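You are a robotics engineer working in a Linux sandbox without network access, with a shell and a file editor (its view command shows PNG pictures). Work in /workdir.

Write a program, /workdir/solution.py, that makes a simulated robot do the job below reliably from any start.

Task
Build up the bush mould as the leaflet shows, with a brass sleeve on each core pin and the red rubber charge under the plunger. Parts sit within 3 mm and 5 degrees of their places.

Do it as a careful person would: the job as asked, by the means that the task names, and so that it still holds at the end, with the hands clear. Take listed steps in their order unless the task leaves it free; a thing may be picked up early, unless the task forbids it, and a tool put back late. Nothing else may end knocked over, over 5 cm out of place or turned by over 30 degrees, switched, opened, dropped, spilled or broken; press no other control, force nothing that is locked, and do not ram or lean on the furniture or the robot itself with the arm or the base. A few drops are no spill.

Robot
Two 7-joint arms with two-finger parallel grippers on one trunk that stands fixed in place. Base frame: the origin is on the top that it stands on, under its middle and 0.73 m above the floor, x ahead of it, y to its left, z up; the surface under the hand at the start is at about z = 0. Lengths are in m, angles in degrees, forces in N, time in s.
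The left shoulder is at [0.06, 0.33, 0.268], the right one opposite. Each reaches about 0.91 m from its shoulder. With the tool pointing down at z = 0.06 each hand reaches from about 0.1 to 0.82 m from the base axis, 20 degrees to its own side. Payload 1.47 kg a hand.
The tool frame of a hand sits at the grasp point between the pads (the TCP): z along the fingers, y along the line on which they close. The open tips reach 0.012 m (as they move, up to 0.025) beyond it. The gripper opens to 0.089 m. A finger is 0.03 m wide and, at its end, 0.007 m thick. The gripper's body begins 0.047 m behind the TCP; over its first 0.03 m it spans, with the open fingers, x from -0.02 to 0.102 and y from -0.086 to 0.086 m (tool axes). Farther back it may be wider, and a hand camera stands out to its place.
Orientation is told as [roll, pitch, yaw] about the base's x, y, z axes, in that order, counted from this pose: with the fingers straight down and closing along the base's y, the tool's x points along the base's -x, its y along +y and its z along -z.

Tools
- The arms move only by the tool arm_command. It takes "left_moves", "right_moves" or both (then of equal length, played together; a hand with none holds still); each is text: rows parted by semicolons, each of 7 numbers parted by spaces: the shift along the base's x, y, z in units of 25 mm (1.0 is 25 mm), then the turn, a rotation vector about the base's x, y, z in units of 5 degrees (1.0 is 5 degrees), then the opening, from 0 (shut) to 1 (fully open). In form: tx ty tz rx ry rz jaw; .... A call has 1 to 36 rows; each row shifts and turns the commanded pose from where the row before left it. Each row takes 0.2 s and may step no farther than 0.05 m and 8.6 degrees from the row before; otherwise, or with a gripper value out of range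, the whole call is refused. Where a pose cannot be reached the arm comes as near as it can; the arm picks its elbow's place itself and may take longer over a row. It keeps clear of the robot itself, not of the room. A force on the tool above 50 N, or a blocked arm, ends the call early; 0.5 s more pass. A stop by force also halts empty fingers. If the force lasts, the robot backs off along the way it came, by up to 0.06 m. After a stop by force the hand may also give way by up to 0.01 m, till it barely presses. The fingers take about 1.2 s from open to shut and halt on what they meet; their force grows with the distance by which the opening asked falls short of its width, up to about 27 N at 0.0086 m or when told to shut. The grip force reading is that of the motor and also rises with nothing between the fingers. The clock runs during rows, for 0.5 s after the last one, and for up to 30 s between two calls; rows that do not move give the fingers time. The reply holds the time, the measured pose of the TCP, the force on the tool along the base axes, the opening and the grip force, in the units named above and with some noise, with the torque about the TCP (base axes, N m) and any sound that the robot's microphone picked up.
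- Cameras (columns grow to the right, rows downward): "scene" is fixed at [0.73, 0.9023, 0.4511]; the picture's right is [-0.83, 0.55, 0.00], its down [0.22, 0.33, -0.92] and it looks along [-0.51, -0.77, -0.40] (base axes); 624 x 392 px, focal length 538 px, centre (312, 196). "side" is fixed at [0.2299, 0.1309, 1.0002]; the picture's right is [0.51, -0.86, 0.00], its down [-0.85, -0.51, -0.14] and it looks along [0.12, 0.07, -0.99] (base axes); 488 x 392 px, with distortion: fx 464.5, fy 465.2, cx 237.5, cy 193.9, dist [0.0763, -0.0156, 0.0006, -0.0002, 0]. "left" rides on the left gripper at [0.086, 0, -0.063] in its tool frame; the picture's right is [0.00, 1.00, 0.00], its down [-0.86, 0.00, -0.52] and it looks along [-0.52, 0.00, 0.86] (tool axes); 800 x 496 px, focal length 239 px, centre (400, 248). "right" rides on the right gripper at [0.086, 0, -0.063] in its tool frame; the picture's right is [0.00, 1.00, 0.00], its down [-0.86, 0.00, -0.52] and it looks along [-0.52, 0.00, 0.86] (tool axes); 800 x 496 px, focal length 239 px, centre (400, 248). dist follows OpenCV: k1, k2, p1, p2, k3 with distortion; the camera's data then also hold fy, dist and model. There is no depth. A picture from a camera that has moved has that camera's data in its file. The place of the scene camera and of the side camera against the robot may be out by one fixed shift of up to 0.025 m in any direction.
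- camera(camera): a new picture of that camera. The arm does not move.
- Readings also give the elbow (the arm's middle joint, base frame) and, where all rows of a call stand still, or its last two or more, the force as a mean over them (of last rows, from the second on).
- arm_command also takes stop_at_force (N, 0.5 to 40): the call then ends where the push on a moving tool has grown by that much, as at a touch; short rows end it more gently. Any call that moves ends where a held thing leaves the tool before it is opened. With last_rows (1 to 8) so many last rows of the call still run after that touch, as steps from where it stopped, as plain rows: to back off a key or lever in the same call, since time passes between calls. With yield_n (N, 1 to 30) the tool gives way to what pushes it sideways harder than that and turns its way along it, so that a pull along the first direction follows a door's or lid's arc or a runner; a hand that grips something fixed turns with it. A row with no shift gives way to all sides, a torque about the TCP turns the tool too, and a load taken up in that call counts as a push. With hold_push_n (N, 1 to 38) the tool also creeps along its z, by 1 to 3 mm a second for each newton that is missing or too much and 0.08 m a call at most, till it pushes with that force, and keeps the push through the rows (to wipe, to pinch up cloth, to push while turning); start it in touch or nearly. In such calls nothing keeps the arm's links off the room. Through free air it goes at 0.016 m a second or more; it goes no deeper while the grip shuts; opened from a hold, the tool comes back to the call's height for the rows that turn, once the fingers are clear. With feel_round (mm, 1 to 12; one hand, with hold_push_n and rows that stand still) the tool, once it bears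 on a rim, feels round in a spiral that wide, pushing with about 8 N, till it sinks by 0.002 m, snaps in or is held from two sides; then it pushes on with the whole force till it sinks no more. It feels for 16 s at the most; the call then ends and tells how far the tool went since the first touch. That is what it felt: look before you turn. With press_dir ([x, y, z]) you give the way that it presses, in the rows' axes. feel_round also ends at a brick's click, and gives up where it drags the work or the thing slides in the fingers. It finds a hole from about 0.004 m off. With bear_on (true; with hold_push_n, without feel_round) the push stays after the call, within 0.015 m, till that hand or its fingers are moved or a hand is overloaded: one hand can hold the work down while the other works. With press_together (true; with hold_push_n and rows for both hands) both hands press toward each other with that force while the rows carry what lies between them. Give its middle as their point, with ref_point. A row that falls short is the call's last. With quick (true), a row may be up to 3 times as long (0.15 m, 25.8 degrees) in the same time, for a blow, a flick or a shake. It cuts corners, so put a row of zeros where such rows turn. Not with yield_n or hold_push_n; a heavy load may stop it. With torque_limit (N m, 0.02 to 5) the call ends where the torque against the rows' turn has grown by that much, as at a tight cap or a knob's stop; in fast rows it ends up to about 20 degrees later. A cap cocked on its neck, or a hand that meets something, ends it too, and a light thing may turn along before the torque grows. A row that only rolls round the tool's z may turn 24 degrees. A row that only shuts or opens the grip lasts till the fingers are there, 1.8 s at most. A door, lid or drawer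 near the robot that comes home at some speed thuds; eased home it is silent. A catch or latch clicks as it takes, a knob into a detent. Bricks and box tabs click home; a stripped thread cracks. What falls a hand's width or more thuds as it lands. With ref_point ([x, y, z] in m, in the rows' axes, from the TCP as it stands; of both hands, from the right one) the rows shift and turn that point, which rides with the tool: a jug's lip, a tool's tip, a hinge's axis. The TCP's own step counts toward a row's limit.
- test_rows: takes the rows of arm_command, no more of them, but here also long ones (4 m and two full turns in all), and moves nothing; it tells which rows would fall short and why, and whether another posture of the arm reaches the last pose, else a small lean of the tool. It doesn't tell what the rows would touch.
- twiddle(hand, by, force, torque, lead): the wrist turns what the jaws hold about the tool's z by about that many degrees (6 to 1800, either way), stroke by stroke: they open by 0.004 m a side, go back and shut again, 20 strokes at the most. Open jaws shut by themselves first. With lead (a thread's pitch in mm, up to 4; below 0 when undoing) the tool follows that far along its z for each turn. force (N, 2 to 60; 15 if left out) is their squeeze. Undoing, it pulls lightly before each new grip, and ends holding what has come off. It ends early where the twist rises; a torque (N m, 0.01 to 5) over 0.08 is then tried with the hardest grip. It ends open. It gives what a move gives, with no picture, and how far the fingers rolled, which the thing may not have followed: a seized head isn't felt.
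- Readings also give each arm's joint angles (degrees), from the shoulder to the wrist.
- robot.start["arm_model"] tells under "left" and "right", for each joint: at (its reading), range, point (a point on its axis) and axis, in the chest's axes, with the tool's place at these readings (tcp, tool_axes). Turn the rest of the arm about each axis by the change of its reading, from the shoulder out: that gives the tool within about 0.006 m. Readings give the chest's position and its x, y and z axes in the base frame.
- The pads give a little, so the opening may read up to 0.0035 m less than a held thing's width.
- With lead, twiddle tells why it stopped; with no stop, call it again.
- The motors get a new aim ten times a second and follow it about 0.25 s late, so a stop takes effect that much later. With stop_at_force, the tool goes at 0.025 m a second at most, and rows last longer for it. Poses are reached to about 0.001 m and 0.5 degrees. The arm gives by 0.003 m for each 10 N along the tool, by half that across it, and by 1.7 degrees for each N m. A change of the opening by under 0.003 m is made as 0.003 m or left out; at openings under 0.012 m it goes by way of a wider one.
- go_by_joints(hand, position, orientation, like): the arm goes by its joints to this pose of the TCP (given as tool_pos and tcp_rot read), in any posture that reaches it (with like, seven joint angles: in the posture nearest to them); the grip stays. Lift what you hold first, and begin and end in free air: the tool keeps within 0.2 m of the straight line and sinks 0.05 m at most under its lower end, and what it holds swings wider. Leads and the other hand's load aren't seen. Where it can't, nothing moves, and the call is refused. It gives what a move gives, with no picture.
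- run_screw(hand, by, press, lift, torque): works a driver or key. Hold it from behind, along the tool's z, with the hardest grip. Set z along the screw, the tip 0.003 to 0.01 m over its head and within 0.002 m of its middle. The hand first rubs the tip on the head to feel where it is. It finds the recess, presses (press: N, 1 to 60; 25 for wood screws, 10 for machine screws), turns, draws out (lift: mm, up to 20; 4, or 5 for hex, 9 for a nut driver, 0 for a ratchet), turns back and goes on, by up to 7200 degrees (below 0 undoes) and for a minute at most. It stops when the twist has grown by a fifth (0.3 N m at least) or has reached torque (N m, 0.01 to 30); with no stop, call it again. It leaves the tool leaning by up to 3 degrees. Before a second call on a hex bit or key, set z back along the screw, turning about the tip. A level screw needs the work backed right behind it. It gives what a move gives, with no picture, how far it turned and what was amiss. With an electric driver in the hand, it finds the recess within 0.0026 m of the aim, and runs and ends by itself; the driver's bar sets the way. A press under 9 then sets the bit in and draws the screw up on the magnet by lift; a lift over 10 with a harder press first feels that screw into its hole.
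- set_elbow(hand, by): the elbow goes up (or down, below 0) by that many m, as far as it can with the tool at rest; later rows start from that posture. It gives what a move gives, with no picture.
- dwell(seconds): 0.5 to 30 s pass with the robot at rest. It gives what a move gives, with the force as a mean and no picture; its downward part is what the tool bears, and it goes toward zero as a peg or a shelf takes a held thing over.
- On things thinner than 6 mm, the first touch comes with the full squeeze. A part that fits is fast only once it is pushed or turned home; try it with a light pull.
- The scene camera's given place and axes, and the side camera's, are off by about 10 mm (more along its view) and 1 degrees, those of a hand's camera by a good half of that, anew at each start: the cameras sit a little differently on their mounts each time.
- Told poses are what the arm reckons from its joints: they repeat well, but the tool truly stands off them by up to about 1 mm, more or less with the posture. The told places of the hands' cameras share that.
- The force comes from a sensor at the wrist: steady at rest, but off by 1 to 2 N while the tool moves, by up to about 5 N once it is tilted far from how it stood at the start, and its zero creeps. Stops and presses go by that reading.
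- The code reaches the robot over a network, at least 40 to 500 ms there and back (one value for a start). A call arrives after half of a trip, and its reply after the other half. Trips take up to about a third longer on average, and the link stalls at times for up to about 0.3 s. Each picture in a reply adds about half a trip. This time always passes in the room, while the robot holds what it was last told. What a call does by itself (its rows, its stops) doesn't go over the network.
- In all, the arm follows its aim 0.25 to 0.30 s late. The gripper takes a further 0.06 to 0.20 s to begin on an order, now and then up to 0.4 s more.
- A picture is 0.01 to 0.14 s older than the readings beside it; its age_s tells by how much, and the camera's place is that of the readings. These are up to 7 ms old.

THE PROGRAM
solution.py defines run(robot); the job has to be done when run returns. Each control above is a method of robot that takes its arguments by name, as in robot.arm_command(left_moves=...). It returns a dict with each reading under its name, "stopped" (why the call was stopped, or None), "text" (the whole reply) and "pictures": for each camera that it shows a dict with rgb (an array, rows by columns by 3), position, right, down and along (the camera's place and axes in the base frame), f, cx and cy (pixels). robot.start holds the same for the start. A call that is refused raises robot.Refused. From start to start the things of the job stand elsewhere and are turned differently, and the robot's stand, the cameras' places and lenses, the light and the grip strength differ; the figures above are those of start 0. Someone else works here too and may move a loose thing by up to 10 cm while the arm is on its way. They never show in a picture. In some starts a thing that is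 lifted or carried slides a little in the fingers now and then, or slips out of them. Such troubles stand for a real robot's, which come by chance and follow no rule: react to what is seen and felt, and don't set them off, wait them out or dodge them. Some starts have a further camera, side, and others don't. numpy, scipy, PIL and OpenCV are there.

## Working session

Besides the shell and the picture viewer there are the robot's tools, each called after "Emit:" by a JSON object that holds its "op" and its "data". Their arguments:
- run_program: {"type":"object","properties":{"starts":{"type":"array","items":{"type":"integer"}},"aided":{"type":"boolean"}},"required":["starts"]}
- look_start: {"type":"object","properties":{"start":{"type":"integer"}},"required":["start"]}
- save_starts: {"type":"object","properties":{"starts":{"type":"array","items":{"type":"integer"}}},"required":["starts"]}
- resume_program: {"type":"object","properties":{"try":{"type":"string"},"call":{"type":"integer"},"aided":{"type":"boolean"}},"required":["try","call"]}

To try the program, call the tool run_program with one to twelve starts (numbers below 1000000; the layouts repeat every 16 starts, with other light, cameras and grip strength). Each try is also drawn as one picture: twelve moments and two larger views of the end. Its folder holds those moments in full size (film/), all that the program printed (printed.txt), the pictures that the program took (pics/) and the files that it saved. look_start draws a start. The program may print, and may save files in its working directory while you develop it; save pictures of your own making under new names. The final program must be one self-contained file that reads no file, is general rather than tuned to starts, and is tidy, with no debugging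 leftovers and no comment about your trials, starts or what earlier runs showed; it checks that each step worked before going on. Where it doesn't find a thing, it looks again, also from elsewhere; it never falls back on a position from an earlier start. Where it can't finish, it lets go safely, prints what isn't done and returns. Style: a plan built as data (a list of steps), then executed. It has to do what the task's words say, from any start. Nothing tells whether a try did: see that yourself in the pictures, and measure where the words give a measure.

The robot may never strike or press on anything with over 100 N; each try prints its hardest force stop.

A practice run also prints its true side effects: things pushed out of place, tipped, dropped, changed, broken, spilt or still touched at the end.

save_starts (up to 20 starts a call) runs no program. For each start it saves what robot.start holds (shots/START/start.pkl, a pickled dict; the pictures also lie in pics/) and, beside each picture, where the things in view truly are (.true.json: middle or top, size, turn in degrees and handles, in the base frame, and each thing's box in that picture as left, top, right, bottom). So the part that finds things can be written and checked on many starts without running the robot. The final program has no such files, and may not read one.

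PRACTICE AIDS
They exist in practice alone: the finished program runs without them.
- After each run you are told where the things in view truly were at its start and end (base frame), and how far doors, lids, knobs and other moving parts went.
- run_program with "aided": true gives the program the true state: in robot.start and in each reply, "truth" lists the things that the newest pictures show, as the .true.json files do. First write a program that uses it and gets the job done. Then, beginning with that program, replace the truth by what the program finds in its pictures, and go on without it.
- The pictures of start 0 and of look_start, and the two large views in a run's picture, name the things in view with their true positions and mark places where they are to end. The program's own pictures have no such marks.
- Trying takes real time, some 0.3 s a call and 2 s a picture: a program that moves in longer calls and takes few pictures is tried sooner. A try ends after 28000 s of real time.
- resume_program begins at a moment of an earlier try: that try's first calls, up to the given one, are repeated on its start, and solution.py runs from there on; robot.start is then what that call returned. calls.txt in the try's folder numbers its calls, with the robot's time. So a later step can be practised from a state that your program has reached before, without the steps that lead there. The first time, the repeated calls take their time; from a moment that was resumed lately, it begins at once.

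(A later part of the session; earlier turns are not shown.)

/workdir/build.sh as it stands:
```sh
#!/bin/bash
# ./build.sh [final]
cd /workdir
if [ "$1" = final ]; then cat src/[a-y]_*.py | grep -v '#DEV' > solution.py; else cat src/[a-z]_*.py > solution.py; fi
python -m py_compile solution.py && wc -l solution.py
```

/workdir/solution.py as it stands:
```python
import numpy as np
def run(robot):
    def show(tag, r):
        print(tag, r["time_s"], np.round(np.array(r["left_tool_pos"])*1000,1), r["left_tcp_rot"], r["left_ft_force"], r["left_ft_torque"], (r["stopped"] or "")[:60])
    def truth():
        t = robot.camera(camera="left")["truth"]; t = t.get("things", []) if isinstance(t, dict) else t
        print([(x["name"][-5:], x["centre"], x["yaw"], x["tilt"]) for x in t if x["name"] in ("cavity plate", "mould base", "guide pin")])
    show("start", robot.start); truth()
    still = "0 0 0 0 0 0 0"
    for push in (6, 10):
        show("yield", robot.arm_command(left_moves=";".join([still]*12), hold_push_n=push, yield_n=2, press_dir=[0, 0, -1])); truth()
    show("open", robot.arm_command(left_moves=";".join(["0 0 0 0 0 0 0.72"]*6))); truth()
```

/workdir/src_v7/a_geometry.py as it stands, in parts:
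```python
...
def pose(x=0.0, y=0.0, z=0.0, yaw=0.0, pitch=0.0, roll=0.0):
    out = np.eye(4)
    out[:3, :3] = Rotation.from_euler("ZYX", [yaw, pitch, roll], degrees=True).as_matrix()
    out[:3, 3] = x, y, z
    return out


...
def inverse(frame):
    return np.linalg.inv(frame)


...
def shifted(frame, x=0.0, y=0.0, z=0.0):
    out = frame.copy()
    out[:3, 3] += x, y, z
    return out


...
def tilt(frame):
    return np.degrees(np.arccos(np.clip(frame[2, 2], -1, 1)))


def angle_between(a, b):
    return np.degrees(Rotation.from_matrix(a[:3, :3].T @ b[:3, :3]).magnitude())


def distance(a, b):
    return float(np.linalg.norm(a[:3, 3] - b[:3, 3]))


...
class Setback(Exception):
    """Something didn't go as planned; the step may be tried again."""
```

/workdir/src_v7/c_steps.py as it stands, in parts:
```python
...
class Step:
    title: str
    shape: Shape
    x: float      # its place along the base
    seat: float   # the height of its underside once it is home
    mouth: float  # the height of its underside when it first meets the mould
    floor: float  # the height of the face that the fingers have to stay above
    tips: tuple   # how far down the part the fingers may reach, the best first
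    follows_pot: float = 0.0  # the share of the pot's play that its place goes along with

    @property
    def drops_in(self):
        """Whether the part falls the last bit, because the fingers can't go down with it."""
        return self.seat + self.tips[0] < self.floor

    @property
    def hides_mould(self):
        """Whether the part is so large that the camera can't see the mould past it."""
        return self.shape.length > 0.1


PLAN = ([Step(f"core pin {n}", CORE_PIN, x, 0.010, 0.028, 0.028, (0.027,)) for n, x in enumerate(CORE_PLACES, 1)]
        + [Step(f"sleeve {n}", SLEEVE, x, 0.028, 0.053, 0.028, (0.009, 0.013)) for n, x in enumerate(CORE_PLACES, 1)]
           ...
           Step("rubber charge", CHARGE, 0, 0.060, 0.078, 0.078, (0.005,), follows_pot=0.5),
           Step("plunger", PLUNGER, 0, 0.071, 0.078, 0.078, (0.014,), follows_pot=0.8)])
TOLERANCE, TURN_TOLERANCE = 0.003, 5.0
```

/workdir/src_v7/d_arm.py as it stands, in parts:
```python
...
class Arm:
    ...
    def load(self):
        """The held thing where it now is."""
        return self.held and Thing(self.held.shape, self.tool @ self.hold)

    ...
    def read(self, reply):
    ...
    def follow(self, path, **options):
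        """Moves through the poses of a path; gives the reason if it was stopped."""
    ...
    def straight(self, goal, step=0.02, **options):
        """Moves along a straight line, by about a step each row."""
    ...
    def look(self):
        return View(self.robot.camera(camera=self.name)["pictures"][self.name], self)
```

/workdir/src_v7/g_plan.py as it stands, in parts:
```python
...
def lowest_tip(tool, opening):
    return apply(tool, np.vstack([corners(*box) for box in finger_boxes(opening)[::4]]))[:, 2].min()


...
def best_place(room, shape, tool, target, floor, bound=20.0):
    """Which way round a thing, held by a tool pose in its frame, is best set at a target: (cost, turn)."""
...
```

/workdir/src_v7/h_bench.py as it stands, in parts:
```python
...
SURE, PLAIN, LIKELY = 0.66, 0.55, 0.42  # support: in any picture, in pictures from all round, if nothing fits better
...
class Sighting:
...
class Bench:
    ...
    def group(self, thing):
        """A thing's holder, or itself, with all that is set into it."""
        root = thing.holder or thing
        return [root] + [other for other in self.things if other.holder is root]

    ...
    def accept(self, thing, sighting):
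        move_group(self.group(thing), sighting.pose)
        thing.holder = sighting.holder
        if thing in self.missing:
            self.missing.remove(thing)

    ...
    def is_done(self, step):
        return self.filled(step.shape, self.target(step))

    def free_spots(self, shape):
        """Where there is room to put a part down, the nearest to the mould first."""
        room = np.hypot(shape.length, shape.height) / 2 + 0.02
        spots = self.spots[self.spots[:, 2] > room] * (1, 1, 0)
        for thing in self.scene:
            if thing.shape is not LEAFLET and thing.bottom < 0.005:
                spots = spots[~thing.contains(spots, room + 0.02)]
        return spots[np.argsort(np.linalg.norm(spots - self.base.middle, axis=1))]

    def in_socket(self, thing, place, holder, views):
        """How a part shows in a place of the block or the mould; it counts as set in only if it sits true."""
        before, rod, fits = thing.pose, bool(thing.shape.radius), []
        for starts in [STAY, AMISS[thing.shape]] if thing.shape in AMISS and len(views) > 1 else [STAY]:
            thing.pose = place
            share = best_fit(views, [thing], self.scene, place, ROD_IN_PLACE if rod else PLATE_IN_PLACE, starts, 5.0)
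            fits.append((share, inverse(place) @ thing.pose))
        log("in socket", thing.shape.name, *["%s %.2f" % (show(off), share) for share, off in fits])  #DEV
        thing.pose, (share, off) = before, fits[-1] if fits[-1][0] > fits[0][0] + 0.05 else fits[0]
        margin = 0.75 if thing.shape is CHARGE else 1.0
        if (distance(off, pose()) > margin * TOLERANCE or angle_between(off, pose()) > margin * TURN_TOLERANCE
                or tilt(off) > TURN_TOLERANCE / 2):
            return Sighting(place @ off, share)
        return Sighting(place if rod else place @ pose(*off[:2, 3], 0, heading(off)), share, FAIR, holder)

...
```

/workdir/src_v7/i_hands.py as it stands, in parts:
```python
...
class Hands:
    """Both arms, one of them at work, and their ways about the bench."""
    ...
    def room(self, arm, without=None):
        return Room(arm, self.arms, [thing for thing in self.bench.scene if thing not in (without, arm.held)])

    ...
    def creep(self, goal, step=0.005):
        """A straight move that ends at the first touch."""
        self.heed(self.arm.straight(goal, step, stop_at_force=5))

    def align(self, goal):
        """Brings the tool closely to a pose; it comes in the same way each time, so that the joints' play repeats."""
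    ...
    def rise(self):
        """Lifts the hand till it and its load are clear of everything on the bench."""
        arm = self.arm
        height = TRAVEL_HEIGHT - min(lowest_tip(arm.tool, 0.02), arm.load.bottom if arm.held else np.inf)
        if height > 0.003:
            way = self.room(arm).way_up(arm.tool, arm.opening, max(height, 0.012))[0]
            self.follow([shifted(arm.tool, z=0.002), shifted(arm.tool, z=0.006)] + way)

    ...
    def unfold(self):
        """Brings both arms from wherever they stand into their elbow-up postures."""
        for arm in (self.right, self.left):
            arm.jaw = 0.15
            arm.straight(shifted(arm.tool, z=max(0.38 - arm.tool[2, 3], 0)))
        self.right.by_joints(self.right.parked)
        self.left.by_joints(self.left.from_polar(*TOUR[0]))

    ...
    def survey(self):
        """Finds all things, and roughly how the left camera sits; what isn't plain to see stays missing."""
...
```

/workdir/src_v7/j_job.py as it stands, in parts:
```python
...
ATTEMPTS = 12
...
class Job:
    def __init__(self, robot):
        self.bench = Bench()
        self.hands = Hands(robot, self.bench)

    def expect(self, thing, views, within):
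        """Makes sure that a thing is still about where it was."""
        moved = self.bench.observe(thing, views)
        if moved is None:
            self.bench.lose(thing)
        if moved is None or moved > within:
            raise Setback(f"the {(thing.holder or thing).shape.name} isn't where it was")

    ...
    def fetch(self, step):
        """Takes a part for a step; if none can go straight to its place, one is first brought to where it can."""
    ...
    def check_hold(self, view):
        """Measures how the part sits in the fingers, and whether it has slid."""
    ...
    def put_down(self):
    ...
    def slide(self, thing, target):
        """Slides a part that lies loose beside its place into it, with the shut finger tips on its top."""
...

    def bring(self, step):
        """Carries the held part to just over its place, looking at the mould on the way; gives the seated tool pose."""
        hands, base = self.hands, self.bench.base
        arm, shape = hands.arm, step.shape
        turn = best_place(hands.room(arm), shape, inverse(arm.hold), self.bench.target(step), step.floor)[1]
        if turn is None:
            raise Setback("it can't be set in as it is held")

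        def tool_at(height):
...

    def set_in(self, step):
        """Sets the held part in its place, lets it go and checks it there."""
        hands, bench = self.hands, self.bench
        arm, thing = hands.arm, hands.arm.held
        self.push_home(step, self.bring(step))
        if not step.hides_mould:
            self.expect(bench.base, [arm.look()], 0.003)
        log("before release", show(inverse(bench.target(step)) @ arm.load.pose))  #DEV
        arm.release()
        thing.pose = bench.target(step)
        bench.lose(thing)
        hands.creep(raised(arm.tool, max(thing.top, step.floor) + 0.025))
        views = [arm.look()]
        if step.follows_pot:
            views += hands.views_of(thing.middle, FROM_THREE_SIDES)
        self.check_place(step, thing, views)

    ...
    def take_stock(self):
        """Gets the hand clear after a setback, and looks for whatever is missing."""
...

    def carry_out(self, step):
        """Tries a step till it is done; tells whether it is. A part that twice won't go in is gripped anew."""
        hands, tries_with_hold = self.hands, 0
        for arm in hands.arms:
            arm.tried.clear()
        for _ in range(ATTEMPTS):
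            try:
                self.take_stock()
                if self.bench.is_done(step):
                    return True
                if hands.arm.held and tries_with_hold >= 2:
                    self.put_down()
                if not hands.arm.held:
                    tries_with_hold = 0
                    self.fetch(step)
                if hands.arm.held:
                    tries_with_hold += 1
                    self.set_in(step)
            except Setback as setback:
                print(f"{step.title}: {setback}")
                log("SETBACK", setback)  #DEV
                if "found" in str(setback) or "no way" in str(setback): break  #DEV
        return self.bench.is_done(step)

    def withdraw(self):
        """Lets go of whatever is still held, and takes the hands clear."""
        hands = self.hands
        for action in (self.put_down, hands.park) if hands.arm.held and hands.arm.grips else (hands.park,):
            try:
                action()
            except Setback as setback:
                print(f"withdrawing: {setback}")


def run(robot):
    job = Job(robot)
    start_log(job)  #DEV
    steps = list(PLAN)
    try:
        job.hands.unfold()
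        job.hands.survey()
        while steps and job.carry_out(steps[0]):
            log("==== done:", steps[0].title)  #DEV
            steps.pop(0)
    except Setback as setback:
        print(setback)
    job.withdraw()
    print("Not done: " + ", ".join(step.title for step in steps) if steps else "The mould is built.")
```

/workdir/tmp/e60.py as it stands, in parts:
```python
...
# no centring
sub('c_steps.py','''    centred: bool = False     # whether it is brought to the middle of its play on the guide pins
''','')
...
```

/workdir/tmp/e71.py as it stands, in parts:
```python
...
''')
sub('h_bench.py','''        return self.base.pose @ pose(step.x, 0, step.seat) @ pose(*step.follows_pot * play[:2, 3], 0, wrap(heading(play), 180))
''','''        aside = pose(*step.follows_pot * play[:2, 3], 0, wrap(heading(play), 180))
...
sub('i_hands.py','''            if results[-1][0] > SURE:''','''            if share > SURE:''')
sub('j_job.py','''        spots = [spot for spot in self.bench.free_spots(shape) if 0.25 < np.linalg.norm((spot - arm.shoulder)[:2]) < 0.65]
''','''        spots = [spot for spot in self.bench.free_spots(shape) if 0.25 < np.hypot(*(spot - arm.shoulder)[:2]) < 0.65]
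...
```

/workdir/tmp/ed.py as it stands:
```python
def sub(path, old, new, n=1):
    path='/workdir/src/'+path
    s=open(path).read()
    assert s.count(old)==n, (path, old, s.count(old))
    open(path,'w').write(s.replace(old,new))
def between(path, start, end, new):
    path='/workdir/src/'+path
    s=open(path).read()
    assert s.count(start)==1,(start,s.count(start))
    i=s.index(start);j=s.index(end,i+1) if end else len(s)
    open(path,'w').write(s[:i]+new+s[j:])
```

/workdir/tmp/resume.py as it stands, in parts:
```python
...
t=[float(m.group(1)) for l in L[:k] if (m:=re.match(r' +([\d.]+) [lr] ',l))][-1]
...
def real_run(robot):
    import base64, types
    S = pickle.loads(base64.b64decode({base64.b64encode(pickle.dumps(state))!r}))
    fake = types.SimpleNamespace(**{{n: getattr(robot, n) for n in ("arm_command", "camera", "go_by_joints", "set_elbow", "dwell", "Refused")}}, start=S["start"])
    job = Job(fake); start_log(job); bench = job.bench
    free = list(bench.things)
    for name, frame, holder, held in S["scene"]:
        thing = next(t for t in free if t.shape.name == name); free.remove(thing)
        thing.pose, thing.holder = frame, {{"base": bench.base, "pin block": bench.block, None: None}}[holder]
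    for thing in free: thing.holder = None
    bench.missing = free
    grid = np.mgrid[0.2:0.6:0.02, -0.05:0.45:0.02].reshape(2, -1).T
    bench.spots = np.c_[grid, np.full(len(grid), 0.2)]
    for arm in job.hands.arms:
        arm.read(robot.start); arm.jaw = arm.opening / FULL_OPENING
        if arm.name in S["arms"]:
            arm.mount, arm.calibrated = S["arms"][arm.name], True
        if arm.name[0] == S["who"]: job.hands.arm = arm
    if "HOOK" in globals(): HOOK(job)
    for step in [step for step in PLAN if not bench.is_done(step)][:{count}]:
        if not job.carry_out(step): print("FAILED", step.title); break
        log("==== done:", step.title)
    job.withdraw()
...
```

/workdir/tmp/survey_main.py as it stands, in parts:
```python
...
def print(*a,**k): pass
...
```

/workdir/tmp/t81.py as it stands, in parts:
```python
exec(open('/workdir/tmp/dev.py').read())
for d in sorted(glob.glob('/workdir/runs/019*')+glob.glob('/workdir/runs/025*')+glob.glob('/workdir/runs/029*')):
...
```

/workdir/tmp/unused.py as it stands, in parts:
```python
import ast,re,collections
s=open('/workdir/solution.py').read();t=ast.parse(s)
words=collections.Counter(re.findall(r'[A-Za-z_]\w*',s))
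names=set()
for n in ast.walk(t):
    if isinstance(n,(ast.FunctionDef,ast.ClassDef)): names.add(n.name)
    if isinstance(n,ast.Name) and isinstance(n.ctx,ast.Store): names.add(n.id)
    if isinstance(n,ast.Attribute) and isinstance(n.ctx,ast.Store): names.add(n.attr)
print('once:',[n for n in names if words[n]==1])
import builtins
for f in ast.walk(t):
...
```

```bash
cd /workdir && cat > tmp/e72.py <<'EOF'
import sys; sys.path.insert(0,'/workdir/tmp')
from ed import *
sub('c_steps.py','''    follows_pot: float = 0.0  # the share of the pot's play that its place goes along with
''','''    follows_pot: float = 0.0  # the share of the pot's play that its place goes along with
    probes: tuple = ()        # the shifts at which a part that has no lead-in is tried, till it goes in
''')
sub('c_steps.py','''PLAN = ([Step(''','''AROUND = tuple(sorted(((0.0013 * x, 0.0012 * y) for x in range(-2, 3) for y in range(-1, 2)),
                      key=lambda shift: np.hypot(shift[0], 1.5 * shift[1])))
PLAN = ([Step(''')
sub('c_steps.py','''follows_pot=0.8)])''','''follows_pot=0.8, probes=AROUND)])''')
sub('c_steps.py','''TOLERANCE, TURN_TOLERANCE = 0.003, 5.0
''','''TOLERANCE, TURN_TOLERANCE = 0.003, 5.0
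CENTRED = 0.0018  # the charge lies loose, so it is held to this, which leaves room for the pot's play
''')
between('h_bench.py','''        margin = 0.75 if''','''            return Sighting(place @ off, share)''','''        if (distance(off, pose()) > TOLERANCE or angle_between(off, pose()) > TURN_TOLERANCE - 1
                or tilt(off) > TURN_TOLERANCE / 2 or thing.shape is CHARGE and np.hypot(*off[:2, 3]) > CENTRED):
''')
sub('h_bench.py','''    def free_spots(self, shape):''','''    def undone(self, plan):
        return [step for step in plan if not self.is_done(step)]

    def free_spots(self, shape):''')
sub('j_job.py','''        self.hands = Hands(robot, self.bench)
''','''        self.hands = Hands(robot, self.bench)
        self.tries_with_hold = 0
''')
between('j_job.py','''    def bring(self, step):''','''    def set_in(self, step):''','''    def check_charge(self, views):
        """Makes sure, before it is covered, that the charge still lies where it was put."""
        bench = self.bench
        for thing in [thing for thing in bench.group(bench.base) if thing.shape is CHARGE]:
            seen = bench.in_socket(thing, thing.pose, bench.base, views)
            if seen.support > PLAIN and np.hypot(*(seen.pose - thing.pose)[:2, 3]) > 0.0025:
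                bench.accept(thing, replace(seen, holder=None))
                raise Setback("the rubber charge has shifted")

    def bring(self, step):
        """Carries the held part to its place's mouth, looking at the mould on the way; gives the seated tool pose."""
        hands, base = self.hands, self.bench.base
        arm, shape = hands.arm, step.shape
        turn = best_place(hands.room(arm), shape, inverse(arm.hold), self.bench.target(step), step.floor)[1]
        if turn is None:
            raise Setback("it can't be set in as it is held")

        def tool_at(height, shift=(0, 0)):
            return self.bench.target(step) @ pose(*shift, height - step.seat) @ turn @ inverse(arm.hold)

        arm.tried.append(tool_at(max(step.seat, step.floor - step.tips[0])))
        high, views = max(TRAVEL_HEIGHT, step.mouth + 0.025), []
        for side in (0.09, -0.09) if step.hides_mould else (0,):
            stops = (shifted(tool_at(high) @ pose(y=side), z=rise) for rise in (0, 0.05, 0.1))
            stop = next(filter(hands.route, stops), None)
            if stop is not None:
                hands.go(stop)
                views.append(arm.look())
                self.check_hold(views[-1])
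        if not views:
            raise Setback("the mould can't be looked at")
        self.expect(base, views, 0.008)
        self.check_charge(views)
        if step.hides_mould:
            hands.go(tool_at(high))
        for shift in step.probes or [(0, 0)]:
            hands.creep(tool_at(step.mouth + 0.012, shift))
            view = arm.look()
            self.check_hold(view)
            if not step.hides_mould:
                self.expect(base, [view], 0.004)
            hands.creep(tool_at(step.mouth + 0.003, shift), 0.003)
            hands.align(tool_at(step.mouth + 0.003, shift))
            log("at mouth", shift, show(inverse(tool_at(step.mouth + 0.003, shift)) @ arm.tool))  #DEV
            if not (step.probes and arm.straight(shifted(arm.tool, z=-0.007), 0.0005, stop_at_force=3)):
                return tool_at(step.seat, shift)
            hands.follow([shifted(arm.tool, z=0.005)])
        raise Setback("it doesn't go in")

    def push_home(self, step, seated):
        """Lowers the held part till it is seated, or as far as the fingers can go with it."""
        arm = self.hands.arm
        lowest = seated[2, 3] + max(-0.008, step.floor + 0.002 - lowest_tip(seated, arm.opening))

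        def short_by():
            return min(arm.load.pose[2, 3] - step.seat, arm.tool[2, 3] - lowest)

        for force in (8, 12) if step.follows_pot else (8, 8, None, 12, 16):
            if force:
                arm.straight(shifted(arm.tool, z=lowest - arm.tool[2, 3]), 0.0015, stop_at_force=force)
            else:
                arm.follow([arm.tool], hold_push_n=8, feel_round=3, press_dir=[0, 0, -1])
            log("underside at", force, (arm.tool @ arm.hold)[2, 3].round(4))  #DEV
            if short_by() > TOLERANCE / 2 or not arm.grips:
                self.check_hold(arm.look())
            if short_by() < TOLERANCE / 2:
                return
        if short_by() > TOLERANCE:
            raise Setback("it doesn't go in")

''')
between('j_job.py','''    def carry_out(self, step):''','''    def withdraw(self):''','''    def attempt(self, step):
        """One try at a step. A held part that isn't this step's, or that twice wouldn't go in, is first put down."""
        hands = self.hands
        self.take_stock()
        if self.bench.is_done(step):
            return
        if hands.arm.held and (hands.arm.held.shape is not step.shape or self.tries_with_hold >= 2):
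            self.put_down()
        if not hands.arm.held:
            self.tries_with_hold = 0
            self.fetch(step)
        if hands.arm.held:
            self.tries_with_hold += 1
            self.set_in(step)

    def carry_out(self, plan):
        """Works on the first step that isn't done, till all are or one has used up its attempts."""
        attempts = dict.fromkeys(plan, 0)
        while (steps := self.bench.undone(plan)) and attempts[steps[0]] < ATTEMPTS:
            step = steps[0]
            if not attempts[step]:
                for arm in self.hands.arms:
                    arm.tried.clear()
            attempts[step] += 1
            try:
                self.attempt(step)
                if self.bench.is_done(step): log("==== done:", step.title)  #DEV
            except Setback as setback:
                print(f"{step.title}: {setback}")
                log("SETBACK", setback)  #DEV

''')
between('j_job.py','''    steps = list(PLAN)
''',None,'''    try:
        job.hands.unfold()
        job.hands.survey()
        job.carry_out(PLAN)
    except Setback as setback:
        print(setback)
    job.withdraw()
    left = ", ".join(step.title for step in job.bench.undone(PLAN))
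    print(f"Not done: {left}" if left else "The mould is built.")
''')
s=open('/workdir/tmp/resume.py').read()
i=s.index('    for step in [step for step in PLAN if not');j=s.index('    job.withdraw()')
open('/workdir/tmp/resume.py','w').write(s[:i]+'''    job.carry_out(PLAN[:len(PLAN) - len(bench.undone(PLAN)) + {count}])
    print("left:", [step.title for step in bench.undone(PLAN)])
'''+s[j:])
EOF
python tmp/e72.py && python tmp/resume.py 019_start55 "done: rubber charge" 2 && cat >> solution.py <<'EOF'


def HOOK(job):
    hands, bench = job.hands, job.bench
    thing = next(t for t in bench.things if t.shape is CHARGE)
    job.slide(thing, thing.pose @ pose(-0.005, 0.0015, 0, 0))
    bench.missing.clear()
    hands.rise()
    target = bench.target
    bench.target = lambda step: target(step) @ pose(0.0028 * (step.shape is PLUNGER and bool(hands.arm.held)))
EOF
python -c "
import re;s=open('/workdir/solution.py').read();ns={};exec(s[:s.index('# The arms')],ns);print([(round(x*1e3,1),round(y*1e3,1)) for x,y in ns['AROUND']])"
```

```text
2032 solution.py
try 019_start55 call 312 time 683.9
[(0.0, 0.0), (-1.3, 0.0), (1.3, 0.0), (0.0, -1.2), (0.0, 1.2), (-1.3, -1.2), (-1.3, 1.2), (1.3, -1.2), (1.3, 1.2), (-2.6, 0.0), (2.6, 0.0), (-2.6, -1.2), (-2.6, 1.2), (2.6, -1.2), (2.6, 1.2)]
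```

Emit:
{"op": "resume_program", "data": {"try": "019_start55", "call": 312, "aided": true}}

```text
start 55: the program ran to its end; ended at 905 s after 87 calls; force stops 0; side effects: tm ram is still touched; picture: runs/032_start55/film.png
truly, at the start (base frame, m): mould base middle [0.509, -0.027, 0.014], turned 99.0 degrees; core pin middle [0.407, -0.043, 0.026], turned 93.0 degrees; core pin middle [0.365, -0.046, 0.026], turned 93.0 degrees; core pin middle [0.323, -0.048, 0.026], turned 93.0 degrees; guide pin middle [0.396, -0.09, 0.036], turned 93.0 degrees; guide pin middle [0.34, -0.093, 0.036], turned 93.0 degrees; brass sleeve middle [0.633, -0.1, 0.013], turned 68.0 degrees; brass sleeve middle [0.328, 0.083, 0.013], turned -50.0 degrees; brass sleeve middle [0.429, 0.116, 0.013], turned 17.0 degrees; cavity plate middle [0.73, 0.029, 0.013], turned -174.0 degrees; transfer pot middle [0.771, -0.065, 0.012], turned 179.0 degrees; rubber charge middle [0.582, 0.237, 0.006], turned -157.0 degrees; mould plunger middle [0.665, 0.13, 0.014], turned 30.0 degrees; pin block middle [0.366, -0.069, 0.009], turned -177.0 degrees; mould leaflet middle [0.64, -0.27, 0.133], turned 178.0 degrees
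truly, at the end (base frame, m): mould base middle [0.509, -0.027, 0.014], turned 99.0 degrees; core pin middle [0.514, -0.061, 0.032], turned 129.0 degrees; core pin middle [0.509, -0.027, 0.032], turned 88.0 degrees; core pin middle [0.503, 0.006, 0.032], turned 99.0 degrees; guide pin middle [0.52, -0.095, 0.042], turned 99.0 degrees; guide pin middle [0.498, 0.041, 0.042], turned 143.0 degrees; brass sleeve middle [0.514, -0.061, 0.041], turned 17.0 degrees; brass sleeve middle [0.503, 0.006, 0.041], turned -88.0 degrees; brass sleeve middle [0.509, -0.028, 0.041], turned -34.0 degrees; cavity plate middle [0.509, -0.027, 0.041], turned 99.0 degrees; transfer pot middle [0.509, -0.026, 0.066], turned -81.0 degrees; rubber charge middle [0.509, -0.031, 0.066], turned 100.0 degrees; mould plunger middle [0.187, 0.603, 0.377], turned 65.0 degrees
plunger: the rubber charge has shifted
rubber charge: something is in the way
rubber charge: something is in the way
rubber charge: something is in the way
rubber charge: something is in the way
rubber charge: something is in the way
rubber charge: something is in the way
rubber charge: something is in the way
rubber charge: something is in the way
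rubber charge: something is in the way
rubber charge: something is in the way
rubber charge: something is in the way
rubber charge: something is in the way
left: ['rubber charge', 'plunger']
withdrawing: something is in the way
```

```bash
cd /workdir && L=runs/032_start55/log.txt; n=$(grep -n "has shifted" $L | cut -d: -f1); sed -n "$((n-4)),$((n+24))p" $L | cut -c1-200
```

```text
hold (0.8, '(0.3 -0.1 -0.1 | 0.0 0.2 -0.0)') (0.8, '(0.4 -0.1 -0.1 | 0.0 0.2 -0.1)') (0.8, '(0.5 -0.1 -0.3 | 0.0 0.1 -0.1)')
   true-est [1.7, 0.4, 0.2] tilt true 0 est 0.1
seen base 0.82 (508.5 -26.5 0.0 | 98.8 0.0 0.0) moved 0.3
in socket rubber charge (0.0 0.5 0.6 | -0.1 0.1 0.0) 0.68 (-3.2 0.5 0.6 | -0.0 0.1 0.0) 0.87
SETBACK the rubber charge has shifted
    732.0 l (439.3 89.7 136.2 | 100.2 0.0 0.2) F[0.6, 0.1, -1.9] T[-0.01, 0.1, 0.0] w42.0 g23 j[8, 129, -47] 
    view 6
hold (0.82, '(0.2 -0.1 -0.1 | 0.1 0.1 -0.0)') (0.83, '(0.3 -0.1 -0.2 | 0.1 0.1 -0.1)') (0.83, '(0.4 -0.1 -0.3 | 0.1 -0.0 -0.0)')
   true-est [1.0, -0.5, -0.6] tilt true 0 est 0.2
    734.6 l (440.1 90.2 136.4 | 99.7 0.0 0.2) F[0.7, -0.1, -2.2] T[0.02, 0.12, 0.0] w42.0 g23 j[8, 129, -48] 
    738.9 l (440.3 90.0 64.8 | 99.7 0.0 -0.4) F[0.2, 0.4, -1.8] T[-0.05, 0.03, 0.0] w42.0 g23 j[8, 133, -46] stopped in row 18 (left hand): the force on the tool changed by as much as was asked; the c
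SETBACK something is in the way
    741.6 l (439.8 89.5 137.0 | 99.7 0.1 -0.4) F[0.6, 0.5, -1.9] T[-0.08, 0.1, 0.0] w42.0 g22 j[9, 130, -47] 
    743.6 l (440.0 90.4 135.8 | 100.2 -0.1 0.3) F[0.6, 0.4, -1.9] T[-0.06, 0.1, 0.01] w42.0 g24 j[9, 129, -47] 
    view 7
hold (0.16, '(-0.0 -0.6 -0.0 | 0.0 0.0 -0.0)') (0.48, '(-0.0 -0.4 -3.6 | 0.3 0.6 -0.1)') (0.81, '(1.1 -0.1 -0.1 | 0.0 5.4 -0.1)')
SLID 2 5.26
   true-est [1.7, 0.2, -1.0] tilt true 5 est 5.2
    746.6 l (440.5 90.0 148.4 | 100.2 -0.1 0.3) F[0.3, 0.5, -1.8] T[-0.07, 0.06, 0.0] w42.0 g23 j[9, 128, -47] 
    750.4 l (582.1 69.6 136.6 | 179.9 -5.3 0.1) F[-0.2, 0.3, -2.0] T[-0.04, -0.02, 0.0] w42.0 g23 j[-1, 90, 24] 
    755.2 l (583.5 69.9 49.1 | 179.9 -5.2 0.1) F[1.9, 0.5, -2.0] T[-0.06, -0.05, 0.04] w42.0 g23 j[0, 94, 24] stopped in row 20 (left hand): the force on the tool changed by as much as was asked; the 
SETBACK something is in the way
    758.1 l (583.3 69.5 136.7 | 179.8 -5.3 0.1) F[0.4, 0.1, -1.9] T[-0.01, 0.05, 0.0] w42.0 g23 j[0, 90, 24] 
    760.0 l (582.6 70.0 135.6 | 179.8 -5.3 0.1) F[0.4, 0.1, -2.1] T[-0.01, 0.05, 0.0] w42.0 g23 j[0, 90, 24] 
    view 8
hold (0.68, '(0.2 0.1 0.3 | -0.0 -0.2 -0.0)') (0.81, '(-0.1 0.0 -0.0 | 0.1 -0.8 -0.0)') (0.82, '(-0.2 0.0 0.1 | 0.1 -0.8 -0.0)')
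   true-est [1.2, -0.0, 0.1] tilt true 1 est 0.2
    762.6 l (582.4 70.1 136.0 | -179.7 -5.0 0.4) F[0.5, 0.2, -1.9] T[-0.03, 0.07, 0.0] w42.0 g23 j[0, 91, 24] 
    767.6 l (583.5 70.6 48.8 | 179.9 -5.3 0.1) F[1.5, 0.4, -1.5] T[-0.07, -0.01, 0.03] w42.0 g23 j[0, 94, 24] stopped in row 21 (left hand): the force on the tool changed by as much as was asked; the 
```

```bash
cd /workdir && python - <<'EOF'
import sys; sys.path.insert(0,'/workdir/tmp')
from ed import *
sub('j_job.py','''                bench.accept(thing, replace(seen, holder=None))
''','''                thing.holder, thing.pose = None, seen.pose
''')
EOF
grep -n "\.accept(" src/*.py; cat > tmp/hook_shift.py <<'EOF'


def HOOK(job):
    hands, bench = job.hands, job.bench
    thing = next(t for t in bench.things if t.shape is CHARGE)
    job.slide(thing, thing.pose @ pose(-0.005, 0.0015, 0, 0))
    bench.missing.clear()
    hands.rise()
    target = bench.target
    bench.target = lambda step: target(step) @ pose(0.0028 * (step.shape is PLUNGER and bool(hands.arm.held)))
EOF
python tmp/resume.py 019_start55 "done: rubber charge" 2 && cat tmp/hook_shift.py >> solution.py
```

```text
src/i_hands.py:137:                bench.accept(thing, found[0])
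src/i_hands.py:198:                    bench.accept(thing, max(close, key=lambda sighting: sighting.support))
src/j_job.py:278:        bench.accept(thing, Sighting(bench.target(step), 0.0))
src/j_job.py:282:            bench.accept(thing, sighting)
2032 solution.py
try 019_start55 call 312 time 683.9
```

Emit:
{"op": "resume_program", "data": {"try": "019_start55", "call": 312, "aided": true}}

```text
start 55: the program ran to its end; ended at 998 s after 134 calls; force stops 0; side effects: none; picture: runs/033_start55/film.png
truly, at the start (base frame, m): mould base middle [0.509, -0.027, 0.014], turned 99.0 degrees; core pin middle [0.407, -0.043, 0.026], turned 93.0 degrees; core pin middle [0.365, -0.046, 0.026], turned 93.0 degrees; core pin middle [0.323, -0.048, 0.026], turned 93.0 degrees; guide pin middle [0.396, -0.09, 0.036], turned 93.0 degrees; guide pin middle [0.34, -0.093, 0.036], turned 93.0 degrees; brass sleeve middle [0.633, -0.1, 0.013], turned 68.0 degrees; brass sleeve middle [0.328, 0.083, 0.013], turned -50.0 degrees; brass sleeve middle [0.429, 0.116, 0.013], turned 17.0 degrees; cavity plate middle [0.73, 0.029, 0.013], turned -174.0 degrees; transfer pot middle [0.771, -0.065, 0.012], turned 179.0 degrees; rubber charge middle [0.582, 0.237, 0.006], turned -157.0 degrees; mould plunger middle [0.665, 0.13, 0.014], turned 30.0 degrees; pin block middle [0.366, -0.069, 0.009], turned -177.0 degrees; mould leaflet middle [0.64, -0.27, 0.133], turned 178.0 degrees
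truly, at the end (base frame, m): mould base middle [0.509, -0.027, 0.014], turned 99.0 degrees; guide pin middle [0.519, -0.095, 0.042], turned 99.0 degrees; guide pin middle [0.498, 0.041, 0.042], turned 143.0 degrees; cavity plate middle [0.509, -0.027, 0.041], turned 99.0 degrees; transfer pot middle [0.509, -0.027, 0.066], turned -81.0 degrees; rubber charge middle [0.508, -0.028, 0.065], turned 100.0 degrees; mould plunger middle [0.51, -0.027, 0.084], turned -81.0 degrees
plunger: the rubber charge has shifted
left: []
```

```bash
cd /workdir && grep -E "in socket|SETBACK|done|at mouth|underside|put down|SLID|Traceback" $(ls -d runs/* | tail -1)/log.txt | cut -c1-130
```

```text
in socket rubber charge (-0.6 1.3 0.7 | -0.2 0.0 0.1) 0.69 (-4.4 1.4 0.7 | -0.2 0.1 0.0) 0.89
SETBACK the rubber charge has shifted
put down (480.0 150.0 0.1 | 160.3 -0.1 0.0)
in socket rubber charge (-0.4 0.9 1.0 | 1.3 -0.4 -0.1) 0.72 (-0.4 0.9 0.9 | 1.3 -0.5 0.1) 0.73
in socket rubber charge (-0.2 0.6 0.7 | 0.5 0.1 -0.0) 0.74 (-0.2 0.5 0.7 | 0.5 0.0 -0.2) 0.75
==== done: rubber charge
in socket rubber charge (0.2 -0.0 0.5 | 0.4 0.1 0.0) 0.85 (0.2 -0.0 0.5 | 0.4 0.1 0.0) 0.85
at mouth (0.0, 0.0) (-0.2 -0.3 -0.2 | -0.3 0.1 0.1)
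at mouth (-0.0013, 0.0) (0.2 -0.0 0.3 | 0.1 -0.3 -0.3)
at mouth (0.0013, 0.0) (-0.2 -0.1 -0.1 | 0.0 0.1 0.0)
at mouth (0.0, -0.0012) (0.0 -0.1 -0.5 | 0.0 0.0 0.0)
at mouth (0.0, 0.0012) (0.0 -0.2 -0.5 | -0.1 -0.2 -0.2)
at mouth (-0.0013, -0.0012) (-0.2 0.4 0.2 | 0.0 0.1 0.1)
at mouth (-0.0013, 0.0012) (-0.3 0.0 0.2 | 0.0 0.2 0.1)
at mouth (0.0013, -0.0012) (0.2 0.3 0.1 | -0.4 -0.3 -0.2)
at mouth (0.0013, 0.0012) (0.5 -0.0 -0.2 | 0.0 0.2 0.1)
at mouth (-0.0026, 0.0) (0.2 0.4 0.1 | 0.0 0.1 -0.0)
underside at 8 0.0712
in socket plunger (-0.1 -0.6 -0.2 | -0.0 0.5 -0.3) 0.82 (-2.2 -0.1 3.1 | -0.5 3.0 -0.2) 0.68
==== done: plunger
```

```bash
cd /workdir && ./build.sh final && wc -l solution.py && awk 'length>120' solution.py | head && python tmp/unused.py; grep -n -E "log\(|show\(|HOOK|DEV|truth|open\(" solution.py | head -20
```

```text
1927 solution.py
1927 solution.py
once: []
undefined: {'field', 'setback', 'refusal', 'cv2', 'itertools', 'replace', 'np', 'dataclass', 'Rotation'}
916:                tones = np.log((view.sample(pixels) + 15) / (bench + 15))
```

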